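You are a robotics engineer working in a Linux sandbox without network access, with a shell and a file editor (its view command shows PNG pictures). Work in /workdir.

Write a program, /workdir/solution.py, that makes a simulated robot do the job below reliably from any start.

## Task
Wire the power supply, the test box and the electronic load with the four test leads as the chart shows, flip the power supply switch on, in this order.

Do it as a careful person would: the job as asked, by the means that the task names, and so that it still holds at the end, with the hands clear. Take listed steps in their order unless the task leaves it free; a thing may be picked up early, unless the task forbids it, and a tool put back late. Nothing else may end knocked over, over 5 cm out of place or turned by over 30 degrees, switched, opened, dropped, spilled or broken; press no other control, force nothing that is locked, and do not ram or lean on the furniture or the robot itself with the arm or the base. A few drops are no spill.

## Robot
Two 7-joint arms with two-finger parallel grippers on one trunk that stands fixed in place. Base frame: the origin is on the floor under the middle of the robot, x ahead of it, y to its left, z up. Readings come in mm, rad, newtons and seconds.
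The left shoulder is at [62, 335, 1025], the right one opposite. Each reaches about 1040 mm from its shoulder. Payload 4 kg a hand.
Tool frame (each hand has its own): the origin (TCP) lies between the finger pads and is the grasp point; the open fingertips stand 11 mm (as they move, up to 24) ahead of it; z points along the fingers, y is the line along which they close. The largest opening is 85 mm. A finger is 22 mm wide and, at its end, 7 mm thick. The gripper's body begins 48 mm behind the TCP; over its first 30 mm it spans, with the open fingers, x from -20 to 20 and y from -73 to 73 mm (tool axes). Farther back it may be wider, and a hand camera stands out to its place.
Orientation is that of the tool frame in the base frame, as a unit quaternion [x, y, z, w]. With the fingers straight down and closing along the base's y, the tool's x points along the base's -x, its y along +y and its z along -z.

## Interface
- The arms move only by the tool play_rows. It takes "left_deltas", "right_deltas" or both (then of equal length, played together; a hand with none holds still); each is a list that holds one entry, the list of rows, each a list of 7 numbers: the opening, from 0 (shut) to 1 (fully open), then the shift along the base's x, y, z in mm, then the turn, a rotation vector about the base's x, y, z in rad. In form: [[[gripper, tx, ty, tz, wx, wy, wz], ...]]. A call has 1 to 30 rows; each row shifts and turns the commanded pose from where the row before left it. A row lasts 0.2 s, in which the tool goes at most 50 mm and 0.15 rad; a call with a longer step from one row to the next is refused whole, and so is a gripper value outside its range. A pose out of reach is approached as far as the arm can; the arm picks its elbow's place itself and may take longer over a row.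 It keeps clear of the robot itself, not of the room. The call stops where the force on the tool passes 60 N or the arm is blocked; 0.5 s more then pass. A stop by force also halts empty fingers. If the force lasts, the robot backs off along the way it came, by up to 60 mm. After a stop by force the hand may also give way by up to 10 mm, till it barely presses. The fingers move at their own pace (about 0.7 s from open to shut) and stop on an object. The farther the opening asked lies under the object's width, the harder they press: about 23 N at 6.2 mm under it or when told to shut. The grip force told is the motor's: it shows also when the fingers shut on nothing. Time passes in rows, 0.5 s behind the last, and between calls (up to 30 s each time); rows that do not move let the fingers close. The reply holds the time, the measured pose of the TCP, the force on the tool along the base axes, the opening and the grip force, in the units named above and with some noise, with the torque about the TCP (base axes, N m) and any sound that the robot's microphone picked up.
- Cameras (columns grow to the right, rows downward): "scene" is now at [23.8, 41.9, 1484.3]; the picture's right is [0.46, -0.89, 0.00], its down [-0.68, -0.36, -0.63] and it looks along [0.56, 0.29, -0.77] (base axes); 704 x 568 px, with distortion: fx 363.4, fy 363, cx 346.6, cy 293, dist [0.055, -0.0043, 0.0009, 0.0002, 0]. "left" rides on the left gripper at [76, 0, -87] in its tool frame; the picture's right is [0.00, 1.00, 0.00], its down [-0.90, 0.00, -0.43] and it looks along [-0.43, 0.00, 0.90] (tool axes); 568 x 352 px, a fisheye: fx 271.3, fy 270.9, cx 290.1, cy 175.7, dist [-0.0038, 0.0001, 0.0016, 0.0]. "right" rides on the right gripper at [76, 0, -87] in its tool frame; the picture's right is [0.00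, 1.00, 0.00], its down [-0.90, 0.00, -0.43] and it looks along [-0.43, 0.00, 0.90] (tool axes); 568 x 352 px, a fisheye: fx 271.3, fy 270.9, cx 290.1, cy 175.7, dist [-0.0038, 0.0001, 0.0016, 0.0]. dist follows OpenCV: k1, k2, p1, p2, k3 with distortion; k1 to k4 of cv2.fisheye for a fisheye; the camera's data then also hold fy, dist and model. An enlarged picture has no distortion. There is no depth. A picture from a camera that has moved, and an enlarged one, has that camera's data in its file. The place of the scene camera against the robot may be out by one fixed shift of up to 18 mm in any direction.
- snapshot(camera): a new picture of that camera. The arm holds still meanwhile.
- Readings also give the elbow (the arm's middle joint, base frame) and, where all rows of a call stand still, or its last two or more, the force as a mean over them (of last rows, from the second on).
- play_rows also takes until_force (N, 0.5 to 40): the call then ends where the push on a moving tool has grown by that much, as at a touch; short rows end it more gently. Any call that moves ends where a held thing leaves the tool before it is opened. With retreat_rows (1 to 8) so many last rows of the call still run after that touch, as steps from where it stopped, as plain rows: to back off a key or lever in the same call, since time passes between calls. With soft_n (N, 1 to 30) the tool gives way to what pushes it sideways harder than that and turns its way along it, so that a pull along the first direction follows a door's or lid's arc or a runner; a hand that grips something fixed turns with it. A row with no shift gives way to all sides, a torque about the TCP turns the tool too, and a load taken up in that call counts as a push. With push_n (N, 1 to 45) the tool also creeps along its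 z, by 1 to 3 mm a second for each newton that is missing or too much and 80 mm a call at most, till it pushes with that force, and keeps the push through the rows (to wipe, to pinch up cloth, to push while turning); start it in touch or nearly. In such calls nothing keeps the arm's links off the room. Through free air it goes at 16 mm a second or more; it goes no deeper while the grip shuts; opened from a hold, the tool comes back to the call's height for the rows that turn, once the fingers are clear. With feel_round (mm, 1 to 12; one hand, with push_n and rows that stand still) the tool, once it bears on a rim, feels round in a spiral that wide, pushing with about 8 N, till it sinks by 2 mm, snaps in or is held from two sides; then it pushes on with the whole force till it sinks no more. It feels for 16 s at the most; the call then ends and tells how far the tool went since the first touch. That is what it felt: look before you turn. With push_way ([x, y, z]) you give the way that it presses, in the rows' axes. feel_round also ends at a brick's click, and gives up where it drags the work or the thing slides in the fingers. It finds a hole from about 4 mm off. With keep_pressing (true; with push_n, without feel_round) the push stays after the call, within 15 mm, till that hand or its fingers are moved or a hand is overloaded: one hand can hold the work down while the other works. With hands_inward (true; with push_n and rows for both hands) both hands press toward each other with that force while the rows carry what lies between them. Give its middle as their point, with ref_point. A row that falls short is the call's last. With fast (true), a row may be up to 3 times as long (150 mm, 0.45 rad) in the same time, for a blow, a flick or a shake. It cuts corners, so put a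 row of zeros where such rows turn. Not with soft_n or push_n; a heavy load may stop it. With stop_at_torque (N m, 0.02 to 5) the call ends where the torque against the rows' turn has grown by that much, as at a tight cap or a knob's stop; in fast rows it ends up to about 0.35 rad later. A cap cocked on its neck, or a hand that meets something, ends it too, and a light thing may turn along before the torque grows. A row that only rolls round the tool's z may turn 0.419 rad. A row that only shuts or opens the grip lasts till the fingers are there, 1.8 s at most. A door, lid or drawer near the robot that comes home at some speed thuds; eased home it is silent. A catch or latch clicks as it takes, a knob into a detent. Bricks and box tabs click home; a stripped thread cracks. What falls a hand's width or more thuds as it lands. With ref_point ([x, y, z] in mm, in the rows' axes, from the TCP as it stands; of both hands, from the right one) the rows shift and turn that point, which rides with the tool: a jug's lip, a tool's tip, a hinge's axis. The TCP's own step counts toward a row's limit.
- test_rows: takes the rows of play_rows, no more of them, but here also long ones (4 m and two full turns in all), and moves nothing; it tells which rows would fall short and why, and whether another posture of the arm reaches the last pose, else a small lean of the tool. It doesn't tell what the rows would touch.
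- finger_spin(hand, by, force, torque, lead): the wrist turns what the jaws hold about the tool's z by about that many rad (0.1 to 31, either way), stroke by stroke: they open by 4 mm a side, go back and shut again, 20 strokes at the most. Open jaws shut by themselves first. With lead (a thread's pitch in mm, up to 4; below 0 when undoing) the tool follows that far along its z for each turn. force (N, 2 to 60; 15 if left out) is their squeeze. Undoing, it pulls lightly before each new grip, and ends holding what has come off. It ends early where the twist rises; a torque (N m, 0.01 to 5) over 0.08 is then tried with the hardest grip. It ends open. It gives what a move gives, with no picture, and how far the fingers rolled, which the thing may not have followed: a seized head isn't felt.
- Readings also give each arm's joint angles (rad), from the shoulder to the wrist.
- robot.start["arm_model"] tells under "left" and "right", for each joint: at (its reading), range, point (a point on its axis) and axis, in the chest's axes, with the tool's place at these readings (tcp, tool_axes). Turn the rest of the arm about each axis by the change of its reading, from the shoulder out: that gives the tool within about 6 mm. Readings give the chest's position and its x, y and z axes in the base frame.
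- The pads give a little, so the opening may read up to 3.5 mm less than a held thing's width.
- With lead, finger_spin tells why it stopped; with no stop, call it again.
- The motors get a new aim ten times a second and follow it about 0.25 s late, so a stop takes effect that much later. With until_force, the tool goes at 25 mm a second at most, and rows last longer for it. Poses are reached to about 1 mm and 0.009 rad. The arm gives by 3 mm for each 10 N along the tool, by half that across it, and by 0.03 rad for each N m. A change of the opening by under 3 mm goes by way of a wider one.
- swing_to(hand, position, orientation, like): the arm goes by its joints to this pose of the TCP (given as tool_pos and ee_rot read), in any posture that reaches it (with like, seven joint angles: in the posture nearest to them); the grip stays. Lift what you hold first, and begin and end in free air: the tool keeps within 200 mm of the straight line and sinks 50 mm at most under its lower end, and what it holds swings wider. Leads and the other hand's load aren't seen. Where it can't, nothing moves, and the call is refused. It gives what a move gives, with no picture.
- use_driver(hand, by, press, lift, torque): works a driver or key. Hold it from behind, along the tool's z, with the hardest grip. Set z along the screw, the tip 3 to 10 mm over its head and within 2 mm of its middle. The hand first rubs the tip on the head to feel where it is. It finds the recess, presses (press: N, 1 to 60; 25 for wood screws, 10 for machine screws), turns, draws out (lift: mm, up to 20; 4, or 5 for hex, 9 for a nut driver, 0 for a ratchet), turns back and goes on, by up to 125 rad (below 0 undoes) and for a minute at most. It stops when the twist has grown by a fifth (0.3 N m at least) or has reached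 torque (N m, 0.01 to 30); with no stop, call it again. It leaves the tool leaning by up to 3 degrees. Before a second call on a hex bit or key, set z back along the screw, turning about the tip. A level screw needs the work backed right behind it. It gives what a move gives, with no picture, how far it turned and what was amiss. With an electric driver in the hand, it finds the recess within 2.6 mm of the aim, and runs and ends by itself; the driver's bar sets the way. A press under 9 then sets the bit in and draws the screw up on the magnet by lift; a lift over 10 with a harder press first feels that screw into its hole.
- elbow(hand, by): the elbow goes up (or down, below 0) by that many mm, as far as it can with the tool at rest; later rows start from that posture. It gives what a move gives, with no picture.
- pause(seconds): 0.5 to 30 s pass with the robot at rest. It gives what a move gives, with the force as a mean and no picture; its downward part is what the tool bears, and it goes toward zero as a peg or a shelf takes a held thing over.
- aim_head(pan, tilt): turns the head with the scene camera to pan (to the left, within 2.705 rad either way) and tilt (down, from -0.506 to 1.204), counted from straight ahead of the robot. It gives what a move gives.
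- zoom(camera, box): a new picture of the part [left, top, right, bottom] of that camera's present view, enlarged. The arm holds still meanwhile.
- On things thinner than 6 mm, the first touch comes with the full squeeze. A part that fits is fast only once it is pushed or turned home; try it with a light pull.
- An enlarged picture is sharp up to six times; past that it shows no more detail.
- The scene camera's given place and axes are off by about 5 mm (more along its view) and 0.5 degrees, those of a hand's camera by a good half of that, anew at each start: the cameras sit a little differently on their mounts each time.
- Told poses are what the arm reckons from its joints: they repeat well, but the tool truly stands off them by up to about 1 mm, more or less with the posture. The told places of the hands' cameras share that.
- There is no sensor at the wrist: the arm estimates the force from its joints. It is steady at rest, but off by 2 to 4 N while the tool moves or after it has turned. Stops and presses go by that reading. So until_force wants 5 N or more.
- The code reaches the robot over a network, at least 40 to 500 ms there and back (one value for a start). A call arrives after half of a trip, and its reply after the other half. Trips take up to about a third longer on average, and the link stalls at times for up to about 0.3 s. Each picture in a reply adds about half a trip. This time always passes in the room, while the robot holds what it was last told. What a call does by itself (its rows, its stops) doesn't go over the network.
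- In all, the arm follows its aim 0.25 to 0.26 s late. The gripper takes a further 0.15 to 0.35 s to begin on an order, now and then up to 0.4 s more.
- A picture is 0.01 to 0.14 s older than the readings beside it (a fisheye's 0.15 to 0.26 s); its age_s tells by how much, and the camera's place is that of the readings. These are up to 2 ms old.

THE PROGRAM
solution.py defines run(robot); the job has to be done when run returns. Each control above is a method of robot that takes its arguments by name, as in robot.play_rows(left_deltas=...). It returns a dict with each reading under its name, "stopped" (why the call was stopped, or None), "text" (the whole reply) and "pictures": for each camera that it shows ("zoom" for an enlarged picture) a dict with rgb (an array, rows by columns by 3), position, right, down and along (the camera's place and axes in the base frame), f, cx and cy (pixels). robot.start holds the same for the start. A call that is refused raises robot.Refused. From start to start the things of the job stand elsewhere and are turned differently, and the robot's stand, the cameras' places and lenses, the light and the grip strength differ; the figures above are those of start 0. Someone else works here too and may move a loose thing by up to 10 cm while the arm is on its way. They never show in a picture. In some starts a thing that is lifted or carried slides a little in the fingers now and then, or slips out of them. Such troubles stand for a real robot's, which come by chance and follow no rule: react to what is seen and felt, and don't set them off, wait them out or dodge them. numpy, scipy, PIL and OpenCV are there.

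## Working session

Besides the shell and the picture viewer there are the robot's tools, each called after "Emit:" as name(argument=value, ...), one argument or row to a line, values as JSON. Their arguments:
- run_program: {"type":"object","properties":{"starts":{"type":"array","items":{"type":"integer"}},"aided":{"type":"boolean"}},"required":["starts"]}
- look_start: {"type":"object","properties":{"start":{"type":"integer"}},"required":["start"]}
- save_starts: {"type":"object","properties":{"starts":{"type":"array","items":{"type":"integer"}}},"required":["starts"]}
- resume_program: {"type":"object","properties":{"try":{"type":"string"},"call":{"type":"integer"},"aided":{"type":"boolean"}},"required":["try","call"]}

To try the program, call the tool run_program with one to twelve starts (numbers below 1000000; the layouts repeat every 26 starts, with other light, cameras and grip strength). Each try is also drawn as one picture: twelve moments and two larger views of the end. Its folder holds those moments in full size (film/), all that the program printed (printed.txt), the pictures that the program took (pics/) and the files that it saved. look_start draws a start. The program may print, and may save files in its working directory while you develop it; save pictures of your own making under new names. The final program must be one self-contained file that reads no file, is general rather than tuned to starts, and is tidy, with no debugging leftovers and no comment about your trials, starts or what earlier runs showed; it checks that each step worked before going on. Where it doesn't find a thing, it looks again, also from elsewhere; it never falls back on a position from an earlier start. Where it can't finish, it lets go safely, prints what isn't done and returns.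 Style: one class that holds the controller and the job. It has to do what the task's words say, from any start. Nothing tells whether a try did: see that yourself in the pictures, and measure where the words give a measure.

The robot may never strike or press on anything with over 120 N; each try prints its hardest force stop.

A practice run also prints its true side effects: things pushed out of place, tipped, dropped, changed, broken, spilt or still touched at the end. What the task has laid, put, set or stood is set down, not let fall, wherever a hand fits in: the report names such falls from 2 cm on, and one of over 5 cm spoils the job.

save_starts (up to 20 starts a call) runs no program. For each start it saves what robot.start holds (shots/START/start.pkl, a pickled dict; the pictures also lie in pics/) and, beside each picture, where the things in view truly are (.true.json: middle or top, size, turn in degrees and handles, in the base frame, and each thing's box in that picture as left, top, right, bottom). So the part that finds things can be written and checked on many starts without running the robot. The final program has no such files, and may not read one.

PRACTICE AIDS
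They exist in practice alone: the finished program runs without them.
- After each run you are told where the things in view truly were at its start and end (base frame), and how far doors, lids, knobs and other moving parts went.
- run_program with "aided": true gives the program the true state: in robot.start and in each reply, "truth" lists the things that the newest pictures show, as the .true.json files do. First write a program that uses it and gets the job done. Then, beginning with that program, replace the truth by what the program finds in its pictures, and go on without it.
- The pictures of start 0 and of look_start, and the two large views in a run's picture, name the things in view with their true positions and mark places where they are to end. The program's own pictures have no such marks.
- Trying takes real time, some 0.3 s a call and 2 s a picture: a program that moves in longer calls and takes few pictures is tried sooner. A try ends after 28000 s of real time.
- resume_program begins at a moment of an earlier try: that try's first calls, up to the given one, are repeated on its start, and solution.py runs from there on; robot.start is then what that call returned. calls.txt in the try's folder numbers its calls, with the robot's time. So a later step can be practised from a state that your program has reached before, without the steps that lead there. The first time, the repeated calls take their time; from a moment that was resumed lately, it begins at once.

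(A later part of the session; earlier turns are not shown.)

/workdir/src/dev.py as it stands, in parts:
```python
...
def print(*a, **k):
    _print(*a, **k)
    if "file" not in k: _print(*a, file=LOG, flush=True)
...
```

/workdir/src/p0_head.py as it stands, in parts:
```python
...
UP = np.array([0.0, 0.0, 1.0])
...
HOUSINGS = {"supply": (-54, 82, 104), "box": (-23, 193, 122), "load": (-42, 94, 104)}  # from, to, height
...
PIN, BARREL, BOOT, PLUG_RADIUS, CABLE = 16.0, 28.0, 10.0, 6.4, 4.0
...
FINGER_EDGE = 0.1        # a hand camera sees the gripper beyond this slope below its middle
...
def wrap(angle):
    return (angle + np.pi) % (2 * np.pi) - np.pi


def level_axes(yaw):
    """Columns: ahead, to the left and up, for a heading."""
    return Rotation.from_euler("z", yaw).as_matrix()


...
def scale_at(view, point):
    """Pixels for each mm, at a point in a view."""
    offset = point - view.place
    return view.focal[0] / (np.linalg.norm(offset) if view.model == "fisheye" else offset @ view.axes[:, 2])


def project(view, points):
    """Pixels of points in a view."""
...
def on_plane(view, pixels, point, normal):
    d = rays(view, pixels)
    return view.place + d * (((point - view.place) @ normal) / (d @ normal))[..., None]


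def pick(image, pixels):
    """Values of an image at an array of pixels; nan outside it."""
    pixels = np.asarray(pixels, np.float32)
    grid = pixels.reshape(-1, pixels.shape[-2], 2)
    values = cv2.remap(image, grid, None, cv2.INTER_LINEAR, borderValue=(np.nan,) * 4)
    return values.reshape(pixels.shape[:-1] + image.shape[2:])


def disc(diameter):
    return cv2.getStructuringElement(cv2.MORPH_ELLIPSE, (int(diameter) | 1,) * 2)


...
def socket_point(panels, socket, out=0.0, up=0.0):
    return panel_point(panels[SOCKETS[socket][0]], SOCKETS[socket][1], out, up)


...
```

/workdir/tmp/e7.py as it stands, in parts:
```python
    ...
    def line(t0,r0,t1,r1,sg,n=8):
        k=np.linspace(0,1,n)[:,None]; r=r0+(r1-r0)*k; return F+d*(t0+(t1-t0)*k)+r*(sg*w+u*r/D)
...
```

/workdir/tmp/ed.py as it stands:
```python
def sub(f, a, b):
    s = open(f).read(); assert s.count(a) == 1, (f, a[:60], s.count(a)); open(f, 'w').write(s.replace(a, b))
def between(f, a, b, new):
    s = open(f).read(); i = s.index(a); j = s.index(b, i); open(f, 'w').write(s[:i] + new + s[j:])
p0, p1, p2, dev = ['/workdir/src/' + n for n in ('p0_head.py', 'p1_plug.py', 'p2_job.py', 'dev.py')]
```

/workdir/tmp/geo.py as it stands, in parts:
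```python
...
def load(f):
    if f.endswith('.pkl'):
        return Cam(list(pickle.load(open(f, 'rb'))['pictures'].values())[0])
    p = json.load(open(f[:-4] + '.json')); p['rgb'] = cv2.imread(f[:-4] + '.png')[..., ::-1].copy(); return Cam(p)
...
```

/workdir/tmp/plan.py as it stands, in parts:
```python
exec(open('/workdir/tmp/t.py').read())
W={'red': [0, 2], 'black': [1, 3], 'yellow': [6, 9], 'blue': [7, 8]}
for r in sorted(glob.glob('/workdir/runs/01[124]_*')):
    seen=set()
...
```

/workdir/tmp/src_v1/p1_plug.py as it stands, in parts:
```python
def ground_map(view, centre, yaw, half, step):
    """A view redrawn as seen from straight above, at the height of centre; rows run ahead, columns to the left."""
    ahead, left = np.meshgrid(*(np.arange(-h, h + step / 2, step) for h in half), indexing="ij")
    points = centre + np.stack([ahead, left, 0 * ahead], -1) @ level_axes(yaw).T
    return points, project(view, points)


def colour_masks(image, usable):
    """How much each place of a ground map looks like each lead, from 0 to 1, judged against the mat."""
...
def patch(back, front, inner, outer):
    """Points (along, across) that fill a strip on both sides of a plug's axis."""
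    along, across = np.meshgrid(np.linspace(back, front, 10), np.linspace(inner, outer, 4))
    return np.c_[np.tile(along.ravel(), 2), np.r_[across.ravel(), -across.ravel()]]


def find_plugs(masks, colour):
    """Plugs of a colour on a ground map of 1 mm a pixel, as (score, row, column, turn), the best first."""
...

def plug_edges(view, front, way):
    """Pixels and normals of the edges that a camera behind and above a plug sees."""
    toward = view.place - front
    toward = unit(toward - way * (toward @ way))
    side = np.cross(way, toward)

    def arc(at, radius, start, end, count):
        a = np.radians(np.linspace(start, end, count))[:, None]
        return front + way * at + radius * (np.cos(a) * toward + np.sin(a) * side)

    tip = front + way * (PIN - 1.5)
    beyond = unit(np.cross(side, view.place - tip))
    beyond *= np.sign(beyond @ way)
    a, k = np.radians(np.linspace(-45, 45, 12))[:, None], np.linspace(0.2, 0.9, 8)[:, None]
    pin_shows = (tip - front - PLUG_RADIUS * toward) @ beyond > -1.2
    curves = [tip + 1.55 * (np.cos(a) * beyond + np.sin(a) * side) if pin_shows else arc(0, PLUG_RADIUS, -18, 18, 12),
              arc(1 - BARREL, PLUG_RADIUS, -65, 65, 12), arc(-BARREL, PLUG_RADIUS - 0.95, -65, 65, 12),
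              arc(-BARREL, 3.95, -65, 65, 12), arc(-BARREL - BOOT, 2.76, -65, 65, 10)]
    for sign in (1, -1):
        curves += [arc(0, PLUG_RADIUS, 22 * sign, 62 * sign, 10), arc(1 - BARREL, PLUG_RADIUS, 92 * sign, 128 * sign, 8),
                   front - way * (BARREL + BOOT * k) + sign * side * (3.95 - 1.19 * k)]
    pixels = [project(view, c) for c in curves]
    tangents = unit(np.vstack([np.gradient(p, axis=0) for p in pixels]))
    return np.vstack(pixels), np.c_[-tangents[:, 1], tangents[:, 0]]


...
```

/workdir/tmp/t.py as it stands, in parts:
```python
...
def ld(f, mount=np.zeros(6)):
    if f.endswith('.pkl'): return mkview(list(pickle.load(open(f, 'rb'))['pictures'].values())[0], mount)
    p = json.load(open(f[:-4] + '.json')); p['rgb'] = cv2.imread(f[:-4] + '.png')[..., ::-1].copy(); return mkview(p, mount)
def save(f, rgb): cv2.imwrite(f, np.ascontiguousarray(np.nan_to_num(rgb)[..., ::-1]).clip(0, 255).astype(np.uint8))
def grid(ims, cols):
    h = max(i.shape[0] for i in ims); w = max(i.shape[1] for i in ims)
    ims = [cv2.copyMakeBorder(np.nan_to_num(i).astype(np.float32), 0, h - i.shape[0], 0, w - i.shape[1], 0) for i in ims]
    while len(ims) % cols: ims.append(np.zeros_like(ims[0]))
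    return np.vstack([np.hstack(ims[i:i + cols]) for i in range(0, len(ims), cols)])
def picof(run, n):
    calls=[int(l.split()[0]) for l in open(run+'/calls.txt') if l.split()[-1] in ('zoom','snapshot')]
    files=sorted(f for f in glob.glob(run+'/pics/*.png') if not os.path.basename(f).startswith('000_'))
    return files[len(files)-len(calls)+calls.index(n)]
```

View /workdir/tmp/a.png

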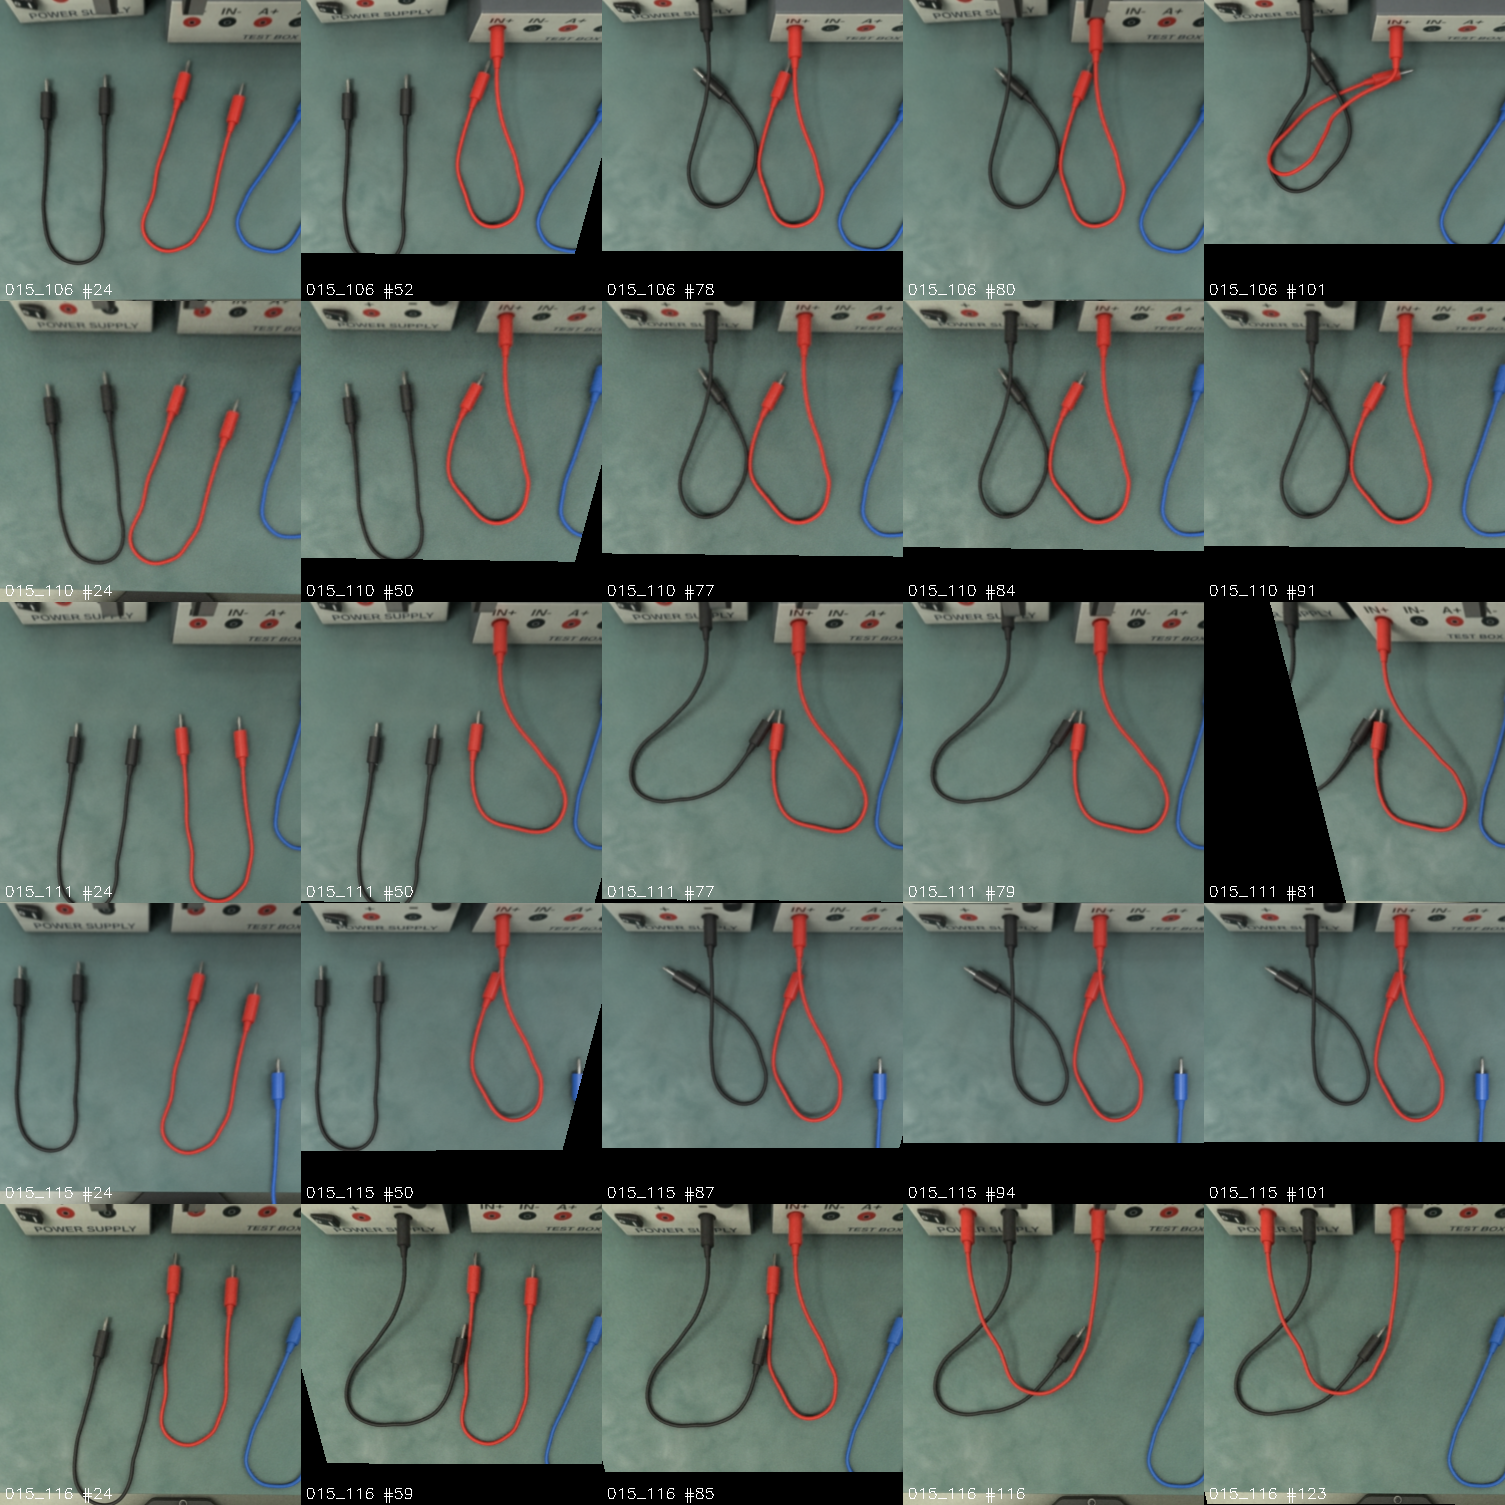

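View /workdir/start0/pics/000_scene.png

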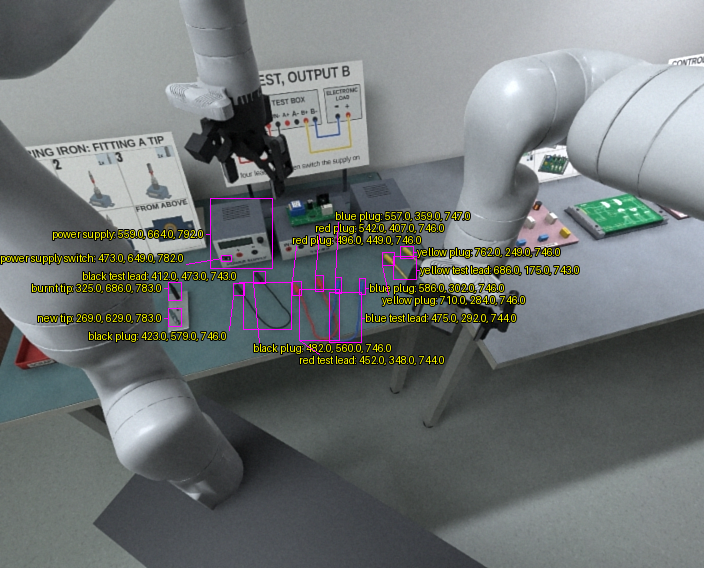

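```bash
cd /workdir && cp -r src tmp/src_v2 && cat > tmp/e1.py <<'EOF'
exec(open('/workdir/tmp/ed.py').read())
sub(p1, '''def plug_edges(view, front, way):''', '''def trace_cable(masks, colour, start, turn):
    """Places 4 mm apart along a cable on a ground map, from a start and a heading on, also under other leads."""
    ridge = cv2.GaussianBlur(np.maximum(masks[colour], 0.5 * np.maximum.reduce(list(masks.values()))), (0, 0), 1.5)
    bends = np.radians([-18, -9, -3, 0, 3, 9, 18])
    paths, turns, scores = np.array([[start]]), np.array([turn]), np.zeros(1)
    for _ in range(32):
        paths, turns = np.repeat(paths, len(bends), 0), (turns[:, None] + bends).ravel()
        ends = paths[:, -1] + 4 * np.c_[np.cos(turns), np.sin(turns)]
        scores = (scores[:, None] - 4 * bends ** 2).ravel() + np.nan_to_num(pick(ridge, ends[:, ::-1]))
        order = np.argsort(-scores)
        keep = order[np.sort(np.unique(np.round(np.c_[ends, 10 * turns])[order], axis=0, return_index=True)[1])][:200]
        paths, turns, scores = np.hstack([paths, ends[:, None]])[keep], turns[keep], scores[keep]
    return paths[0]


def plug_edges(view, front, way):''')
EOF
python3 tmp/e1.py; cat > tmp/trace.py <<'EOF'
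exec(open('/workdir/tmp/t.py').read())
ims=[]
for a in sys.argv[1:]:
    r,ns=a.split(':'); r=glob.glob('/workdir/runs/'+r.replace('_','_start'))[0]
    for n in ns.split(','):
        n=int(n); d=pickle.load(open(r+'/see_%03d.pkl'%n,'rb')); v=ld(picof(r,n),d['mount']); half=d['half']
        pts,px=ground_map(v,d['centre'],d['yaw'],(half,half),1.0); im=pick(cv2.GaussianBlur(v.rgb,(0,0),0.35*scale_at(v,d['centre'])),px)
        us=np.isfinite(im[...,0])&(px[...,1]<v.centre[1]+FINGER_EDGE*v.focal[1])
        for name,p in d['panels'].items():
            deep,left,_=np.moveaxis((pts-p.origin)@level_axes(p.yaw),-1,0); us&=(deep<-3)|(-left<HOUSINGS[name][0]-25)|(-left>HOUSINGS[name][1]+25)
        m=colour_masks(im,us); o=np.nan_to_num(im).copy()*1.2
        solid=np.maximum.reduce([cv2.morphologyEx((x>0.7).astype(np.float32),cv2.MORPH_OPEN,np.ones((3,3))) for x in m.values()])
        o2=np.dstack([solid*255]*3)
        t=time.time()
        for c in d['colours']:
            for s,row,col,turn in find_plugs(m,c):
                w=np.array([np.cos(turn),np.sin(turn)]); P=trace_cable(m,c,np.array([row,col])-w*(BARREL+4),turn+np.pi)
                for q in P: cv2.circle(o,(int(round(q[1])),int(round(q[0]))),0,(255,255,0),-1)
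                cv2.circle(o,(int(col),int(row)),2,(0,255,255),-1)
        print(a,n,time.time()-t)
        ims+= [o[::-1,::-1],o2[::-1,::-1]]
save('/workdir/tmp/a.png',grid(ims,4))
EOF
python3 tmp/trace.py 015_106:78,101 015_110:77 015_111:77 015_115:87 015_116:24,116 015_124:24; grep -c . runs/015_start124/log.txt; ls runs/015_start124/see* runs/015_start126/see* | tr '\n' ' ' | sed 's#runs/015_start##g'
```

```text
015_106:78,101 78 0.2803003787994385
015_106:78,101 101 0.25218892097473145
015_110:77 77 0.2422494888305664
015_111:77 77 0.19372844696044922
015_115:87 87 0.27372264862060547
015_116:24,116 24 0.3543992042541504
015_116:24,116 116 0.13028311729431152
015_124:24 24 0.5238664150238037
172
124/see_024.pkl 124/see_027.pkl 124/see_048.pkl 124/see_051.pkl 124/see_075.pkl 124/see_078.pkl 124/see_101.pkl 124/see_104.pkl 124/see_108.pkl 124/see_111.pkl 124/see_115.pkl 124/see_118.pkl 124/see_122.pkl 124/see_125.pkl 124/see_129.pkl 124/see_132.pkl 124/see_136.pkl 124/see_139.pkl 124/see_143.pkl 124/see_146.pkl 124/see_150.pkl 124/see_153.pkl 124/see_157.pkl 124/see_160.pkl 124/see_164.pkl 126/see_024.pkl 126/see_027.pkl 126/see_055.pkl 126/see_058.pkl 126/see_081.pkl 126/see_084.pkl 126/see_096.pkl 126/see_099.pkl 126/see_103.pkl 126/see_106.pkl 126/see_110.pkl 126/see_113.pkl 126/see_117.pkl 126/see_120.pkl 126/see_124.pkl 126/see_127.pkl 126/see_131.pkl 126/see_134.pkl 126/see_138.pkl 126/see_141.pkl 126/see_145.pkl 126/see_148.pkl 126/see_152.pkl 126/see_155.pkl 126/see_159.pkl 
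```

View /workdir/tmp/a.png

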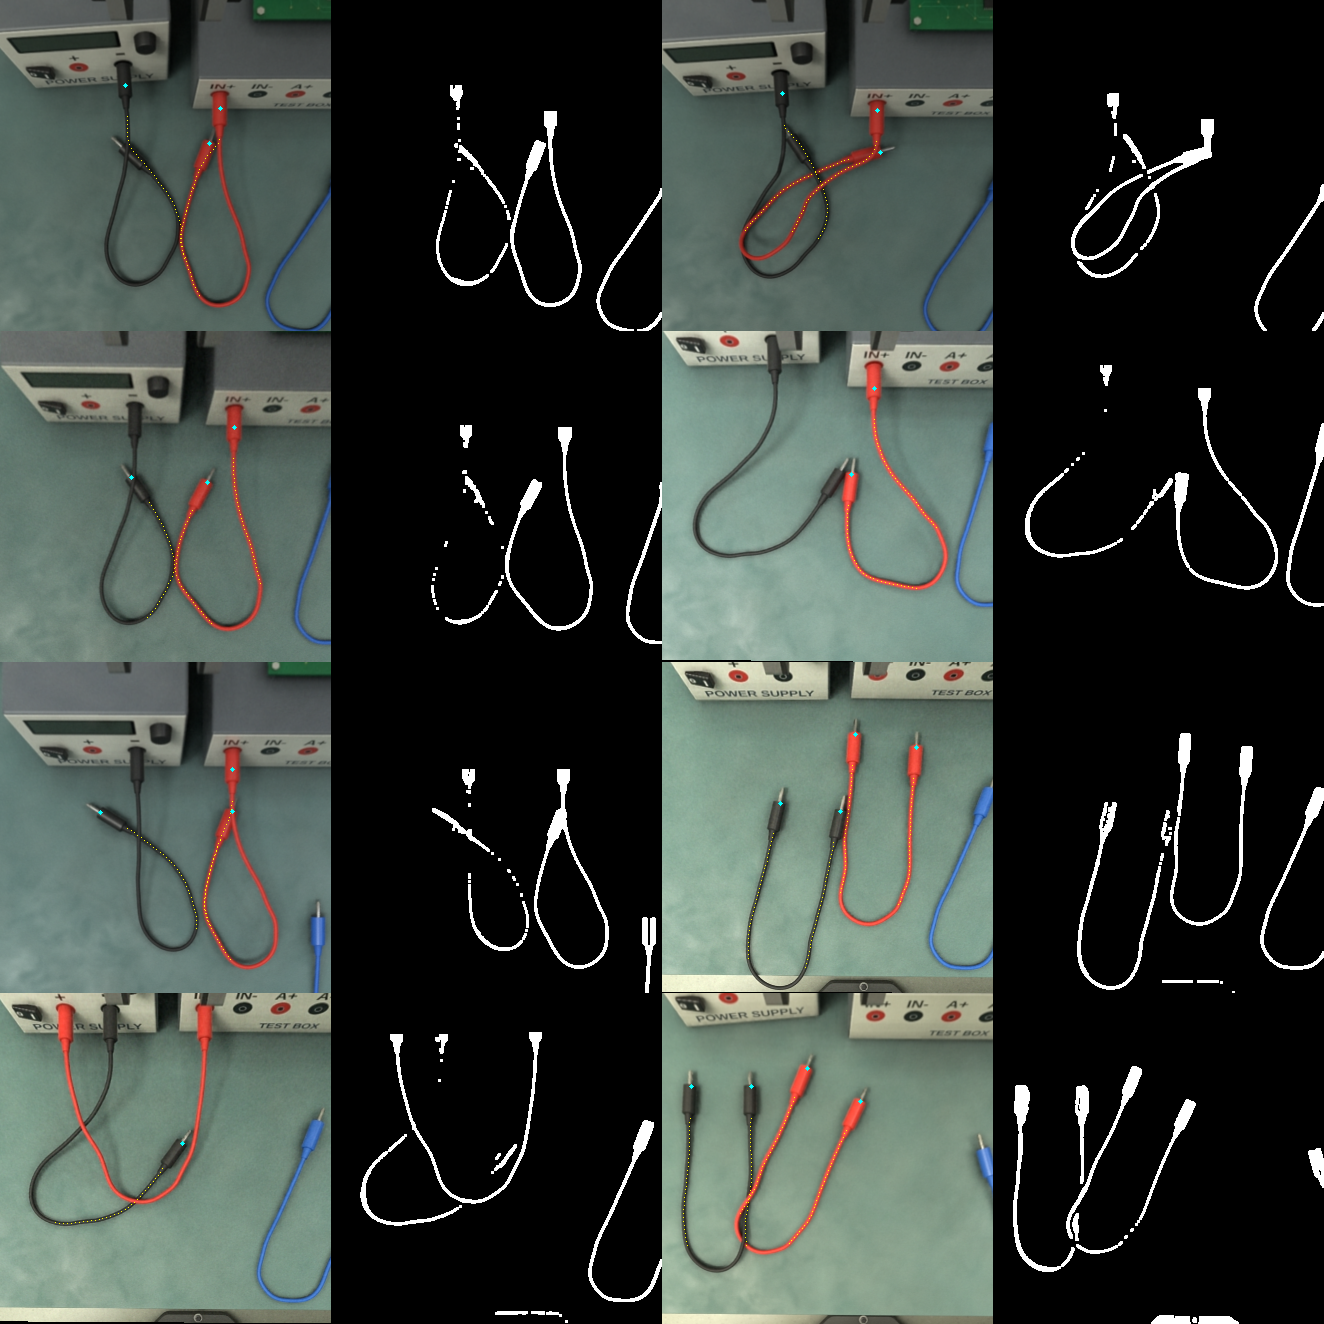

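```bash
cd /workdir && cat > tmp/maps.py <<'EOF'
exec(open('/workdir/tmp/t.py').read())
# cache of ground maps
out=[]
for f in sorted(glob.glob('/workdir/runs/01[2-9]_*/see_*.pkl')):
    r=os.path.dirname(f); n=int(f[-7:-4]); d=pickle.load(open(f,'rb'))
    if 'black' not in d['colours'] or n>125: continue
    try: v=ld(picof(r,n),d['mount'])
    except Exception as e: continue
    half=d['half']
    pts,px=ground_map(v,d['centre'],d['yaw'],(half,half),1.0); im=pick(cv2.GaussianBlur(v.rgb,(0,0),0.35*scale_at(v,d['centre'])),px)
    us=np.isfinite(im[...,0])&(px[...,1]<v.centre[1]+FINGER_EDGE*v.focal[1])
    for name,p in d['panels'].items():
        deep,left,_=np.moveaxis((pts-p.origin)@level_axes(p.yaw),-1,0); us&=(deep<-3)|(-left<HOUSINGS[name][0]-25)|(-left>HOUSINGS[name][1]+25)
        if name!='box': us&=(-left>HOUSINGS[name][0]-100 if name=='supply' else -left<HOUSINGS[name][1]+100)
    for socket in d['seated']:
        ends=project(v,[socket_point(d['panels'],socket,o) for o in (0,BARREL)])
        for spot in np.linspace(*on_plane(v,ends,d['centre'],UP),6): us&=np.linalg.norm(pts-spot,axis=-1)>11
    T=[]
    for t in d['truth']:
        if t['name'].endswith(' plug') and t['centre'][2]<760:
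            a=np.radians(t['yaw']+90); fr=np.array(t['centre'])+11*np.array([np.cos(a),np.sin(a),0]); q=(fr-d['centre'])@level_axes(d['yaw'])
            T.append((t['name'].split()[0],q[0]+half,q[1]+half,wrap(a-d['yaw'])))
    out.append(dict(name=r[-12:].split('/')[-1].replace('start','')+':%d'%n,im=im,us=us,T=T,half=half))
pickle.dump(out,open('/workdir/tmp/maps.pkl','wb')); print(len(out))
EOF
python3 tmp/maps.py; cat > tmp/bk.py <<'EOF'
exec(open('/workdir/tmp/t.py').read())
M=pickle.load(open('/workdir/tmp/maps.pkl','rb'))
seen=set()
for d in M:
    k=(d['name'].split(':')[0],d['half'])
    if k in seen: continue
    seen.add(k)
    im,us=d['im'],d['us']; mat=np.median(im[us],0); L=np.log((np.nan_to_num(im)+6)/(mat+6)); m=colour_masks(im,us)
    sh=np.where(us,L[...,1],0).astype(np.float32); sh-=cv2.morphologyEx(cv2.GaussianBlur(sh,(0,0),1.5),cv2.MORPH_CLOSE,disc(25))
    F=np.dstack([L[...,0]-L[...,1],L[...,2]-L[...,1],sh]).astype(np.float32); C=[];B=[]
    for c,row,col,t in d['T']:
        if c!='black' or not(0<row<2*d['half'] and 0<col<2*d['half']): continue
        w=np.array([np.cos(t),np.sin(t)]); P=trace_cable(m,c,np.array([row,col])-w*32,t+np.pi)[3:(25 if d['half']>100 else 5)]; C.append(pick(F,P[:,::-1]))
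        B.append(pick(F,(patch(-26,-2,0,4.5)@level_axes(t)[:2,:2].T+[row,col])[:,::-1]))
    if not C: continue
    C=np.vstack(C);B=np.vstack(B)
    S=F[us&(sh<-0.15)&(cv2.dilate(np.maximum.reduce(list(m.values())),disc(9))<0.2)]
    if d['half']>100: print('%-12s'%d['name'],mat.round(),'cable',np.nanmedian(C,0),'barrel',np.nanpercentile(B[:,0],[10,50]),np.nanpercentile(B[:,2],[50,90]),'shadow',len(S),np.percentile(S[:,0],[50,95]) if len(S) else '',np.percentile(S[:,2],5).round(2) if len(S) else '')
EOF
python3 tmp/bk.py
```

```text
298
012_0:20     [ 93. 111. 111.] cable [ 0.14  0.01 -0.74] barrel [0.09 0.16] [-0.55 -0.41] shadow 1897 [0.   0.08] -0.33
012_1:20     [ 98. 117. 113.] cable [ 0.14  0.01 -0.84] barrel [0.13 0.16] [-0.53 -0.41] shadow 1752 [0.   0.03] -0.4
012_12:20    [76. 92. 84.] cable [ 0.15  0.02 -0.68] barrel [0.12 0.16] [-0.47 -0.35] shadow 1337 [0.01 0.06] -0.4
012_13:20    [123. 152. 144.] cable [ 0.16  0.01 -1.01] barrel [0.12 0.18] [-0.75 -0.46] shadow 1414 [0.01 0.05] -0.39
012_14:20    [ 95. 122. 125.] cable [ 0.15  0.01 -0.85] barrel [0.12 0.17] [-0.62 -0.48] shadow 1533 [-0.    0.03] -0.39
012_2:20     [67. 88. 87.] cable [ 0.12  0.   -1.02] barrel [0.13 0.17] [-0.67 -0.49] shadow 1472 [-0.01  0.02] -0.36
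012_20:20    [73. 92. 83.] cable [ 0.15 -0.01 -1.12] barrel [0.14 0.18] [-0.73 -0.52] shadow 1591 [0.   0.03] -0.4
012_22:20    [ 87. 109. 102.] cable [ 0.14  0.01 -0.87] barrel [0.12 0.16] [-0.57 -0.47] shadow 1478 [0.   0.03] -0.39
012_4:20     [70. 87. 83.] cable [ 0.15  0.02 -0.73] barrel [0.13 0.17] [-0.59 -0.41] shadow 1387 [-0.01  0.03] -0.4
012_7:20     [71. 85. 81.] cable [ 0.14  0.01 -0.82] barrel [0.07 0.17] [-0.65 -0.41] shadow 1712 [0.01 0.05] -0.37
012_8:22     [ 94. 114. 110.] cable [ 0.13  0.01 -0.69] barrel [0.11 0.16] [-0.52 -0.39] shadow 2103 [0.01 0.07] -0.38
012_9:20     [64. 80. 77.] cable [ 0.14  0.01 -0.92] barrel [0.1  0.16] [-0.63 -0.48] shadow 1338 [-0.    0.04] -0.32
014_0:24     [ 89. 107. 106.] cable [ 0.13  0.01 -0.76] barrel [0.09 0.15] [-0.56 -0.43] shadow 1949 [0.   0.06] -0.36
014_13:24    [121. 149. 141.] cable [ 0.16  0.   -0.96] barrel [0.14 0.18] [-0.65 -0.47] shadow 1332 [0.   0.04] -0.4
014_20:24    [76. 95. 86.] cable [ 0.15 -0.01 -1.13] barrel [0.1  0.18] [-0.82 -0.51] shadow 1286 [-0.    0.03] -0.33
014_7:24     [73. 87. 84.] cable [ 0.14  0.01 -0.81] barrel [0.07 0.17] [-0.58 -0.39] shadow 1562 [0.01 0.05] -0.38
014_8:24     [ 99. 119. 115.] cable [ 0.13  0.01 -0.69] barrel [0.08 0.16] [-0.52 -0.39] shadow 1604 [0.   0.04] -0.35
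014_9:24     [66. 83. 80.] cable [ 0.15  0.01 -0.85] barrel [0.11 0.16] [-0.63 -0.48] shadow 1770 [0.   0.05] -0.44
015_105:24   [ 89. 109. 102.] cable [ 0.12  0.   -0.84] barrel [0.12 0.16] [-0.55 -0.41] shadow 1323 [0.   0.03] -0.33
015_106:24   [60. 73. 69.] cable [ 0.14 -0.   -0.96] barrel [0.13 0.16] [-0.6  -0.48] shadow 1341 [-0.    0.02] -0.35
015_107:24   [77. 87. 77.] cable [ 0.16 -0.   -0.94] barrel [0.13 0.18] [-0.73 -0.47] shadow 1243 [0.   0.02] -0.36
015_108:24   [ 92. 110. 101.] cable [ 0.17  0.02 -0.74] barrel [0.15 0.18] [-0.68 -0.42] shadow 1227 [0.01 0.03] -0.37
015_109:24   [ 84. 103.  97.] cable [ 0.12  0.01 -0.78] barrel [0.12 0.16] [-0.59 -0.38] shadow 2036 [0.01 0.07] -0.37
015_110:24   [82. 98. 91.] cable [ 0.12 -0.   -0.85] barrel [0.05 0.15] [-0.52 -0.23] shadow 1754 [0.01 0.08] -0.37
015_111:24   [108. 131. 122.] cable [ 0.15  0.01 -0.84] barrel [0.12 0.17] [-0.59 -0.4 ] shadow 1666 [0.01 0.07] -0.37
015_115:24   [81. 98. 95.] cable [ 0.13  0.01 -0.94] barrel [0.1  0.16] [-0.61 -0.51] shadow 1410 [0.   0.07] -0.35
015_116:24   [107. 129. 115.] cable [ 0.15  0.01 -0.76] barrel [0.12 0.17] [-0.51 -0.38] shadow 1339 [0.   0.03] -0.4
015_124:24   [109. 128. 112.] cable [ 0.14 -0.01 -1.01] barrel [0.13 0.16] [-0.6  -0.49] shadow 1562 [0.   0.03] -0.35
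015_126:24   [ 85. 108. 105.] cable [ 0.13  0.01 -0.82] barrel [0.09 0.16] [-0.48 -0.21] shadow 1700 [0.01 0.04] -0.38
```

```bash
cd /workdir && nproc && cat > tmp/bk2.py <<'EOF'
exec(open('/workdir/tmp/t.py').read())
from multiprocessing import Pool
M=pickle.load(open('/workdir/tmp/maps.pkl','rb'))
def ramp(v,l,h): return np.clip((v-l)/(h-l),0,1)
def masks2(image,usable,k,lo,hi,dil=5,s0=0.1,s1=0.3):
    mat=np.median(image[usable],0); red,green,blue=np.moveaxis(np.log((np.nan_to_num(image)+6)/(mat+6)),-1,0)
    shade=np.where(usable,green,0.0).astype(np.float32); shade-=cv2.morphologyEx(cv2.GaussianBlur(shade,(0,0),1.5),cv2.MORPH_CLOSE,disc(25))
    masks={"red":ramp(red-green,0.65,1.0),"blue":ramp(blue-green,0.25,0.5),"yellow":ramp(green-blue,0.3,0.7)}
    col=cv2.dilate(np.maximum.reduce(list(masks.values())),disc(dil))
    masks['black']=np.minimum(ramp(red-green-k*shade,lo,hi),ramp(-shade,s0,s1))*(1-col)
    return {c:(m*usable).astype(np.float32) for c,m in masks.items()}
P=[(0.4,0.2,0.4),(0.4,0.2,0.32),(0.3,0.15,0.27),(0.2,0.11,0.21),(0.2,0.12,0.24),(0.1,0.08,0.16),(0.2,0.11,0.21,5,0.05,0.2)]
def one(d):
    out=[]
    for p in P:
        m=masks2(d['im'],d['us'],*p); F=find_plugs(m,'black'); sc=[];err=[]; used=set()
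        for c,row,col,t in d['T']:
            H=2*d['half']
            if c!='black' or not(8<row<H-8 and 8<col<H-8 and 8<row-36*np.cos(t)<H-8 and 8<col-36*np.sin(t)<H-8) or not d['us'][int(row-36*np.cos(t)),int(col-36*np.sin(t))]: continue
            f=[i for i,x in enumerate(F) if np.hypot(x[1]-row,x[2]-col)<9]; used|=set(f)
            sc.append(F[f[0]][0] if f else 0)
            if f: e=(np.array(F[f[0]][1:3])-[row,col])@level_axes(t)[:2,:2]; err.append([*e,np.degrees(wrap(F[f[0]][3]-t))])
        fp=[x[0] for i,x in enumerate(F) if i not in used]
        out.append((sc,fp,err))
    return out
if __name__=='__main__':
    R=Pool(6).map(one,M)
    for i,p in enumerate(P):
        sc=np.concatenate([r[i][0] for r in R]); fp=np.concatenate([r[i][1] for r in R]); e=np.array(sum([r[i][2] for r in R],[]))
        print(p,'n',len(sc),'miss',(sc==0).sum(),np.percentile(sc[sc>0],[2,10,50]),'fp',len(fp),np.sort(fp)[-4:],'err',np.median(e,0),np.percentile(abs(e-np.median(e,0)),90,0))
    for i in (3,):
        print([d['name'] for d,r in zip(M,R) if 0 in r[i][0]]); print([(d['name'],round(max(r[i][1]),2)) for d,r in zip(M,R) if r[i][1]])
EOF
python3 tmp/bk2.py
```

```text
2
(0.4, 0.2, 0.4) n 322 miss 21 [0.64 0.67 0.8 ] fp 80 [0.84 0.86 0.87 0.87] err [ 0.61 -0.74  0.25] [2.74 1.59 1.34]
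(0.4, 0.2, 0.32) n 322 miss 8 [0.7  0.72 0.86] fp 152 [0.89 0.89 0.9  0.9 ] err [ 0.76 -0.81  0.18] [2.68 1.64 1.51]
(0.3, 0.15, 0.27) n 322 miss 7 [0.7  0.73 0.86] fp 170 [0.89 0.9  0.9  0.9 ] err [ 0.83 -0.78  0.25] [2.64 1.55 1.53]
(0.2, 0.11, 0.21) n 322 miss 7 [0.7  0.73 0.87] fp 194 [0.89 0.9  0.91 0.91] err [ 0.85 -0.65  0.3 ] [2.68 1.58 1.56]
(0.2, 0.12, 0.24) n 322 miss 7 [0.7  0.74 0.88] fp 155 [0.89 0.9  0.9  0.91] err [ 0.88 -0.6   0.21] [2.73 1.53 1.56]
(0.1, 0.08, 0.16) n 322 miss 7 [0.7  0.74 0.88] fp 181 [0.9  0.9  0.9  0.91] err [ 1.   -0.42  0.18] [2.75 1.69 1.64]
(0.2, 0.11, 0.21, 5, 0.05, 0.2) n 322 miss 4 [0.73 0.76 0.88] fp 230 [0.89 0.9  0.91 0.91] err [ 0.93 -0.65  0.26] [2.64 1.59 1.59]
['014_0:85', '014_0:88', '014_9:86', '014_9:89', '015_107:83', '015_111:101', '015_111:108']
[('012_0:67', np.float64(0.66)), ('012_1:20', np.float64(0.87)), ('012_1:22', np.float64(0.81)), ('012_1:24', np.float64(0.81)), ('012_1:89', np.float64(0.7)), ('012_1:91', np.float64(0.87)), ('012_1:93', np.float64(0.86)), ('012_1:95', np.float64(0.82)), ('012_1:113', np.float64(0.7)), ('012_1:115', np.float64(0.77)), ('012_1:117', np.float64(0.9)), ('012_1:119', np.float64(0.8)), ('012_1:122', np.float64(0.62)), ('012_12:83', np.float64(0.75)), ('012_12:85', np.float64(0.67)), ('012_12:89', np.float64(0.68)), ('012_12:123', np.float64(0.76)), ('012_12:125', np.float64(0.65)), ('012_13:20', np.float64(0.68)), ('012_13:117', np.float64(0.89)), ('012_13:119', np.float64(0.78)), ('012_13:121', np.float64(0.83)), ('012_14:20', np.float64(0.65)), ('012_14:61', np.float64(0.65)), ('012_14:63', np.float64(0.66)), ('012_14:65', np.float64(0.67)), ('012_14:67', np.float64(0.72)), ('012_14:69', np.float64(0.68)), ('012_14:71', np.float64(0.78)), ('012_14:93', np.float64(0.65)), ('012_14:95',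 np.float64(0.66)), ('012_14:97', np.float64(0.68)), ('012_14:99', np.float64(0.72)), ('012_14:101', np.float64(0.67)), ('012_14:103', np.float64(0.78)), ('012_14:106', np.float64(0.63)), ('012_2:20', np.float64(0.72)), ('012_2:82', np.float64(0.72)), ('012_2:84', np.float64(0.67)), ('012_2:88', np.float64(0.66)), ('012_2:106', np.float64(0.65)), ('012_2:108', np.float64(0.66)), ('012_2:110', np.float64(0.72)), ('012_2:122', np.float64(0.69)), ('012_2:124', np.float64(0.65)), ('012_20:20', np.float64(0.65)), ('012_20:60', np.float64(0.67)), ('012_20:62', np.float64(0.68)), ('012_20:64', np.float64(0.65)), ('012_20:66', np.float64(0.67)), ('012_20:68', np.float64(0.71)), ('012_20:70', np.float64(0.75)), ('012_20:97', np.float64(0.65)), ('012_20:99', np.float64(0.69)), ('012_20:101', np.float64(0.66)), ('012_20:103', np.float64(0.7)), ('012_20:105', np.float64(0.68)), ('012_20:107', np.float64(0.75)), ('012_22:66', np.float64(0.66)), ('012_22:68', np.float64(0.63)), ('012_22:70', np.float64(0.77)), ('012_4:20', np.float64(0.69)), ('012_4:84', np.float64(0.63)), ('012_7:55', np.float64(0.62)), ('012_8:25', np.float64(0.62)), ('012_8:34', np.float64(0.62)), ('012_8:52', np.float64(0.62)), ('012_8:79', np.float64(0.62)), ('012_8:97', np.float64(0.62)), ('012_8:106', np.float64(0.62)), ('012_9:61', np.float64(0.67)), ('012_9:63', np.float64(0.76)), ('012_9:67', np.float64(0.67)), ('012_9:69', np.float64(0.71)), ('012_9:71', np.float64(0.73)), ('012_9:107', np.float64(0.73)), ('012_9:109', np.float64(0.74)), ('012_9:111', np.float64(0.68)), ('012_9:113', np.float64(0.71)), ('012_9:115', np.float64(0.73)), ('014_0:85', np.float64(0.91)), ('014_0:88', np.float64(0.89)), ('014_20:24', np.float64(0.68)), ('014_9:86', np.float64(0.91)), ('014_9:89', np.float64(0.88)), ('015_105:24',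 np.float64(0.86)), ('015_105:117', np.float64(0.64)), ('015_106:24', np.float64(0.68)), ('015_106:80', np.float64(0.7)), ('015_106:83', np.float64(0.63)), ('015_106:103', np.float64(0.71)), ('015_106:112', np.float64(0.7)), ('015_106:121', np.float64(0.71)), ('015_107:24', np.float64(0.79)), ('015_107:53', np.float64(0.63)), ('015_107:79', np.float64(0.83)), ('015_107:81', np.float64(0.8)), ('015_107:83', np.float64(0.83)), ('015_107:85', np.float64(0.7)), ('015_107:87', np.float64(0.66)), ('015_107:89', np.float64(0.69)), ('015_107:119', np.float64(0.63)), ('015_108:24', np.float64(0.65)), ('015_109:24', np.float64(0.69)), ('015_109:90', np.float64(0.62)), ('015_110:80', np.float64(0.62)), ('015_110:87', np.float64(0.63)), ('015_110:94', np.float64(0.62)), ('015_110:101', np.float64(0.64)), ('015_110:117', np.float64(0.63)), ('015_110:124', np.float64(0.63)), ('015_111:85', np.float64(0.73)), ('015_111:87', np.float64(0.65)), ('015_111:89', np.float64(0.71)), ('015_111:120', np.float64(0.7)), ('015_111:122', np.float64(0.67)), ('015_111:124', np.float64(0.71)), ('015_116:116', np.float64(0.73)), ('015_124:24', np.float64(0.69))]
```

```bash
cd /workdir && cat > tmp/fp.py <<'EOF'
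exec(open('/workdir/tmp/bk2.py').read().split("P=[(0.4")[0])
names=sys.argv[1:]; ims=[]
for d in M:
    if d['name'] in names:
        m=masks2(d['im'],d['us'],0.2,0.12,0.24); o=np.nan_to_num(d['im']).copy(); o*=110/np.median(o[d['us']]); o[~d['us']]*=0.6
        k=331/o.shape[0]; o=cv2.resize(o,(331,331)); b=cv2.resize(np.dstack([m['black']*255]*3),(331,331))
        for s,row,col,t in find_plugs(m,'black'):
            cv2.line(o,(int(col*k),int(row*k)),(int((col-28*np.sin(t))*k),int((row-28*np.cos(t))*k)),(255,255,0),1); cv2.circle(o,(int(col*k),int(row*k)),2,(255,255,0))
        o=o[::-1,::-1].copy(); cv2.putText(o,d['name'],(4,14),0,0.5,(255,255,255),1); ims+=[o,b[::-1,::-1]]
save('/workdir/tmp/a.png',grid(ims,4))
EOF
python3 tmp/fp.py 012_1:20 012_13:117 012_14:71 015_105:24 015_107:79 015_106:24 015_116:116 012_20:70
```

```text
(no output)
```

View /workdir/tmp/a.png

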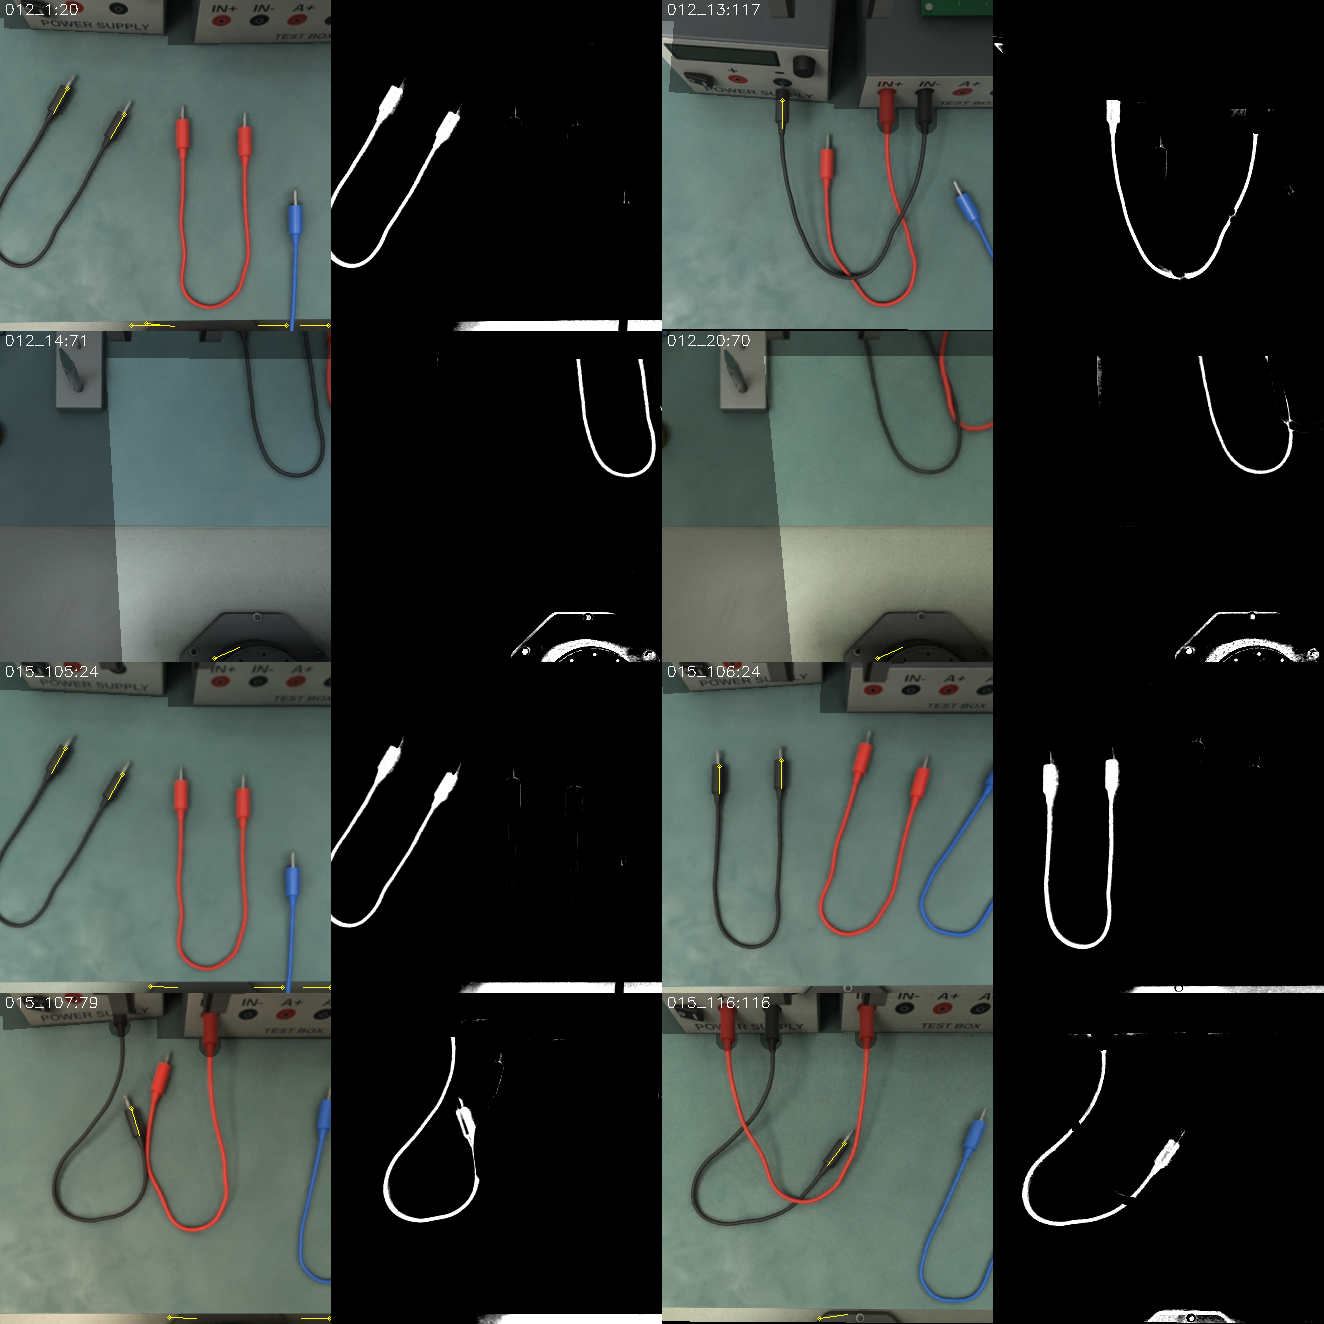

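```bash
cd /workdir && cat runs/015_start114/log.txt | cut -c1-170 | head -20; python3 - <<'EOF'
import pickle,glob,json,numpy as np
for s in range(26):
    fs=glob.glob(f'/workdir/shots/{s}/pics/*scene*.true.json') or glob.glob(f'/workdir/shots/{s}/*scene*.true.json')
    if not fs: continue
    T=json.load(open(fs[0])); T=T if isinstance(T,list) else T.get('things',T.get('truth'))
    d={t['name']:t for t in T}
    f=lambda n:(('%4.0f %4.0f'%tuple(d[n]['centre'][:2])) if n in d else '    -    ')
    print(s,f('power supply'),'|',f('test box'),'|',f('electronic load'),'yaw',d.get('test box',{}).get('yaw',np.nan)+90)
EOF
```

```text
[#6 t4 r] bench {'red': [0, 2], 'black': [1, 3], 'yellow': [6, 9], 'blue': [7, 8]}
    supply [723.5  73.5 790.2] 0.2
    box [723.7 -52.  790.2] 0.1
    load [ 737.7 -308.1  790.2] 0.2
[#8 t18 l] flipped [-1.7  0.4 -2.   2.1 -2.6 -1.  -0.5]
[#10 t22 l] box
    supply [734.1  87.5 779.1] 0.2 err [ 4.1  1.5 -2.9] 0.2
    box [734.3 -38.1 779.1] 0.1 err [ 4.3  1.9 -2.9] 0.1
    load [ 748.3 -294.1  779.1] 0.2 err [ 4.3  1.9 -2.9] 0.2
Not done: the left hand cannot get to [721. -28. 928.].
[#13 t28 l] grip 21.0 -> 21.2 0.1 [713.1 -35.  930.1] [-0.7  0.9  2. ]
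end [#15 t34 l] [] real 45
0  559  664 |     -     |     -     yaw nan
1     -     |     -     |     -     yaw nan
2     -     |     -     |     -     yaw nan
3     -     |     -     |  706 -130 yaw nan
4     -     |     -     |     -     yaw nan
5     -     |     -     |     -     yaw nan
6     -     |     -     |     -     yaw nan
7     -     |     -     |     -     yaw nan
8     -     |     -     |     -     yaw nan
9     -     |     -     |     -     yaw nan
10     -     |     -     |  814 -322 yaw nan
11     -     |     -     |     -     yaw nan
12     -     |  755  -25 |  750 -222 yaw 0.0
13     -     |     -     |     -     yaw nan
14     -     |     -     |     -     yaw nan
15     -     |     -     |     -     yaw nan
16     -     |     -     |     -     yaw nan
17     -     |     -     |     -     yaw nan
18     -     |     -     |     -     yaw nan
19     -     |     -     |     -     yaw nan
20     -     |     -     |     -     yaw nan
21     -     |     -     |     -     yaw nan
22     -     |     -     |     -     yaw nan
23     -     |     -     |     -     yaw nan
24     -     |  705  -75 |  718 -271 yaw 0.0
25     -     |     -     |     -     yaw nan
```

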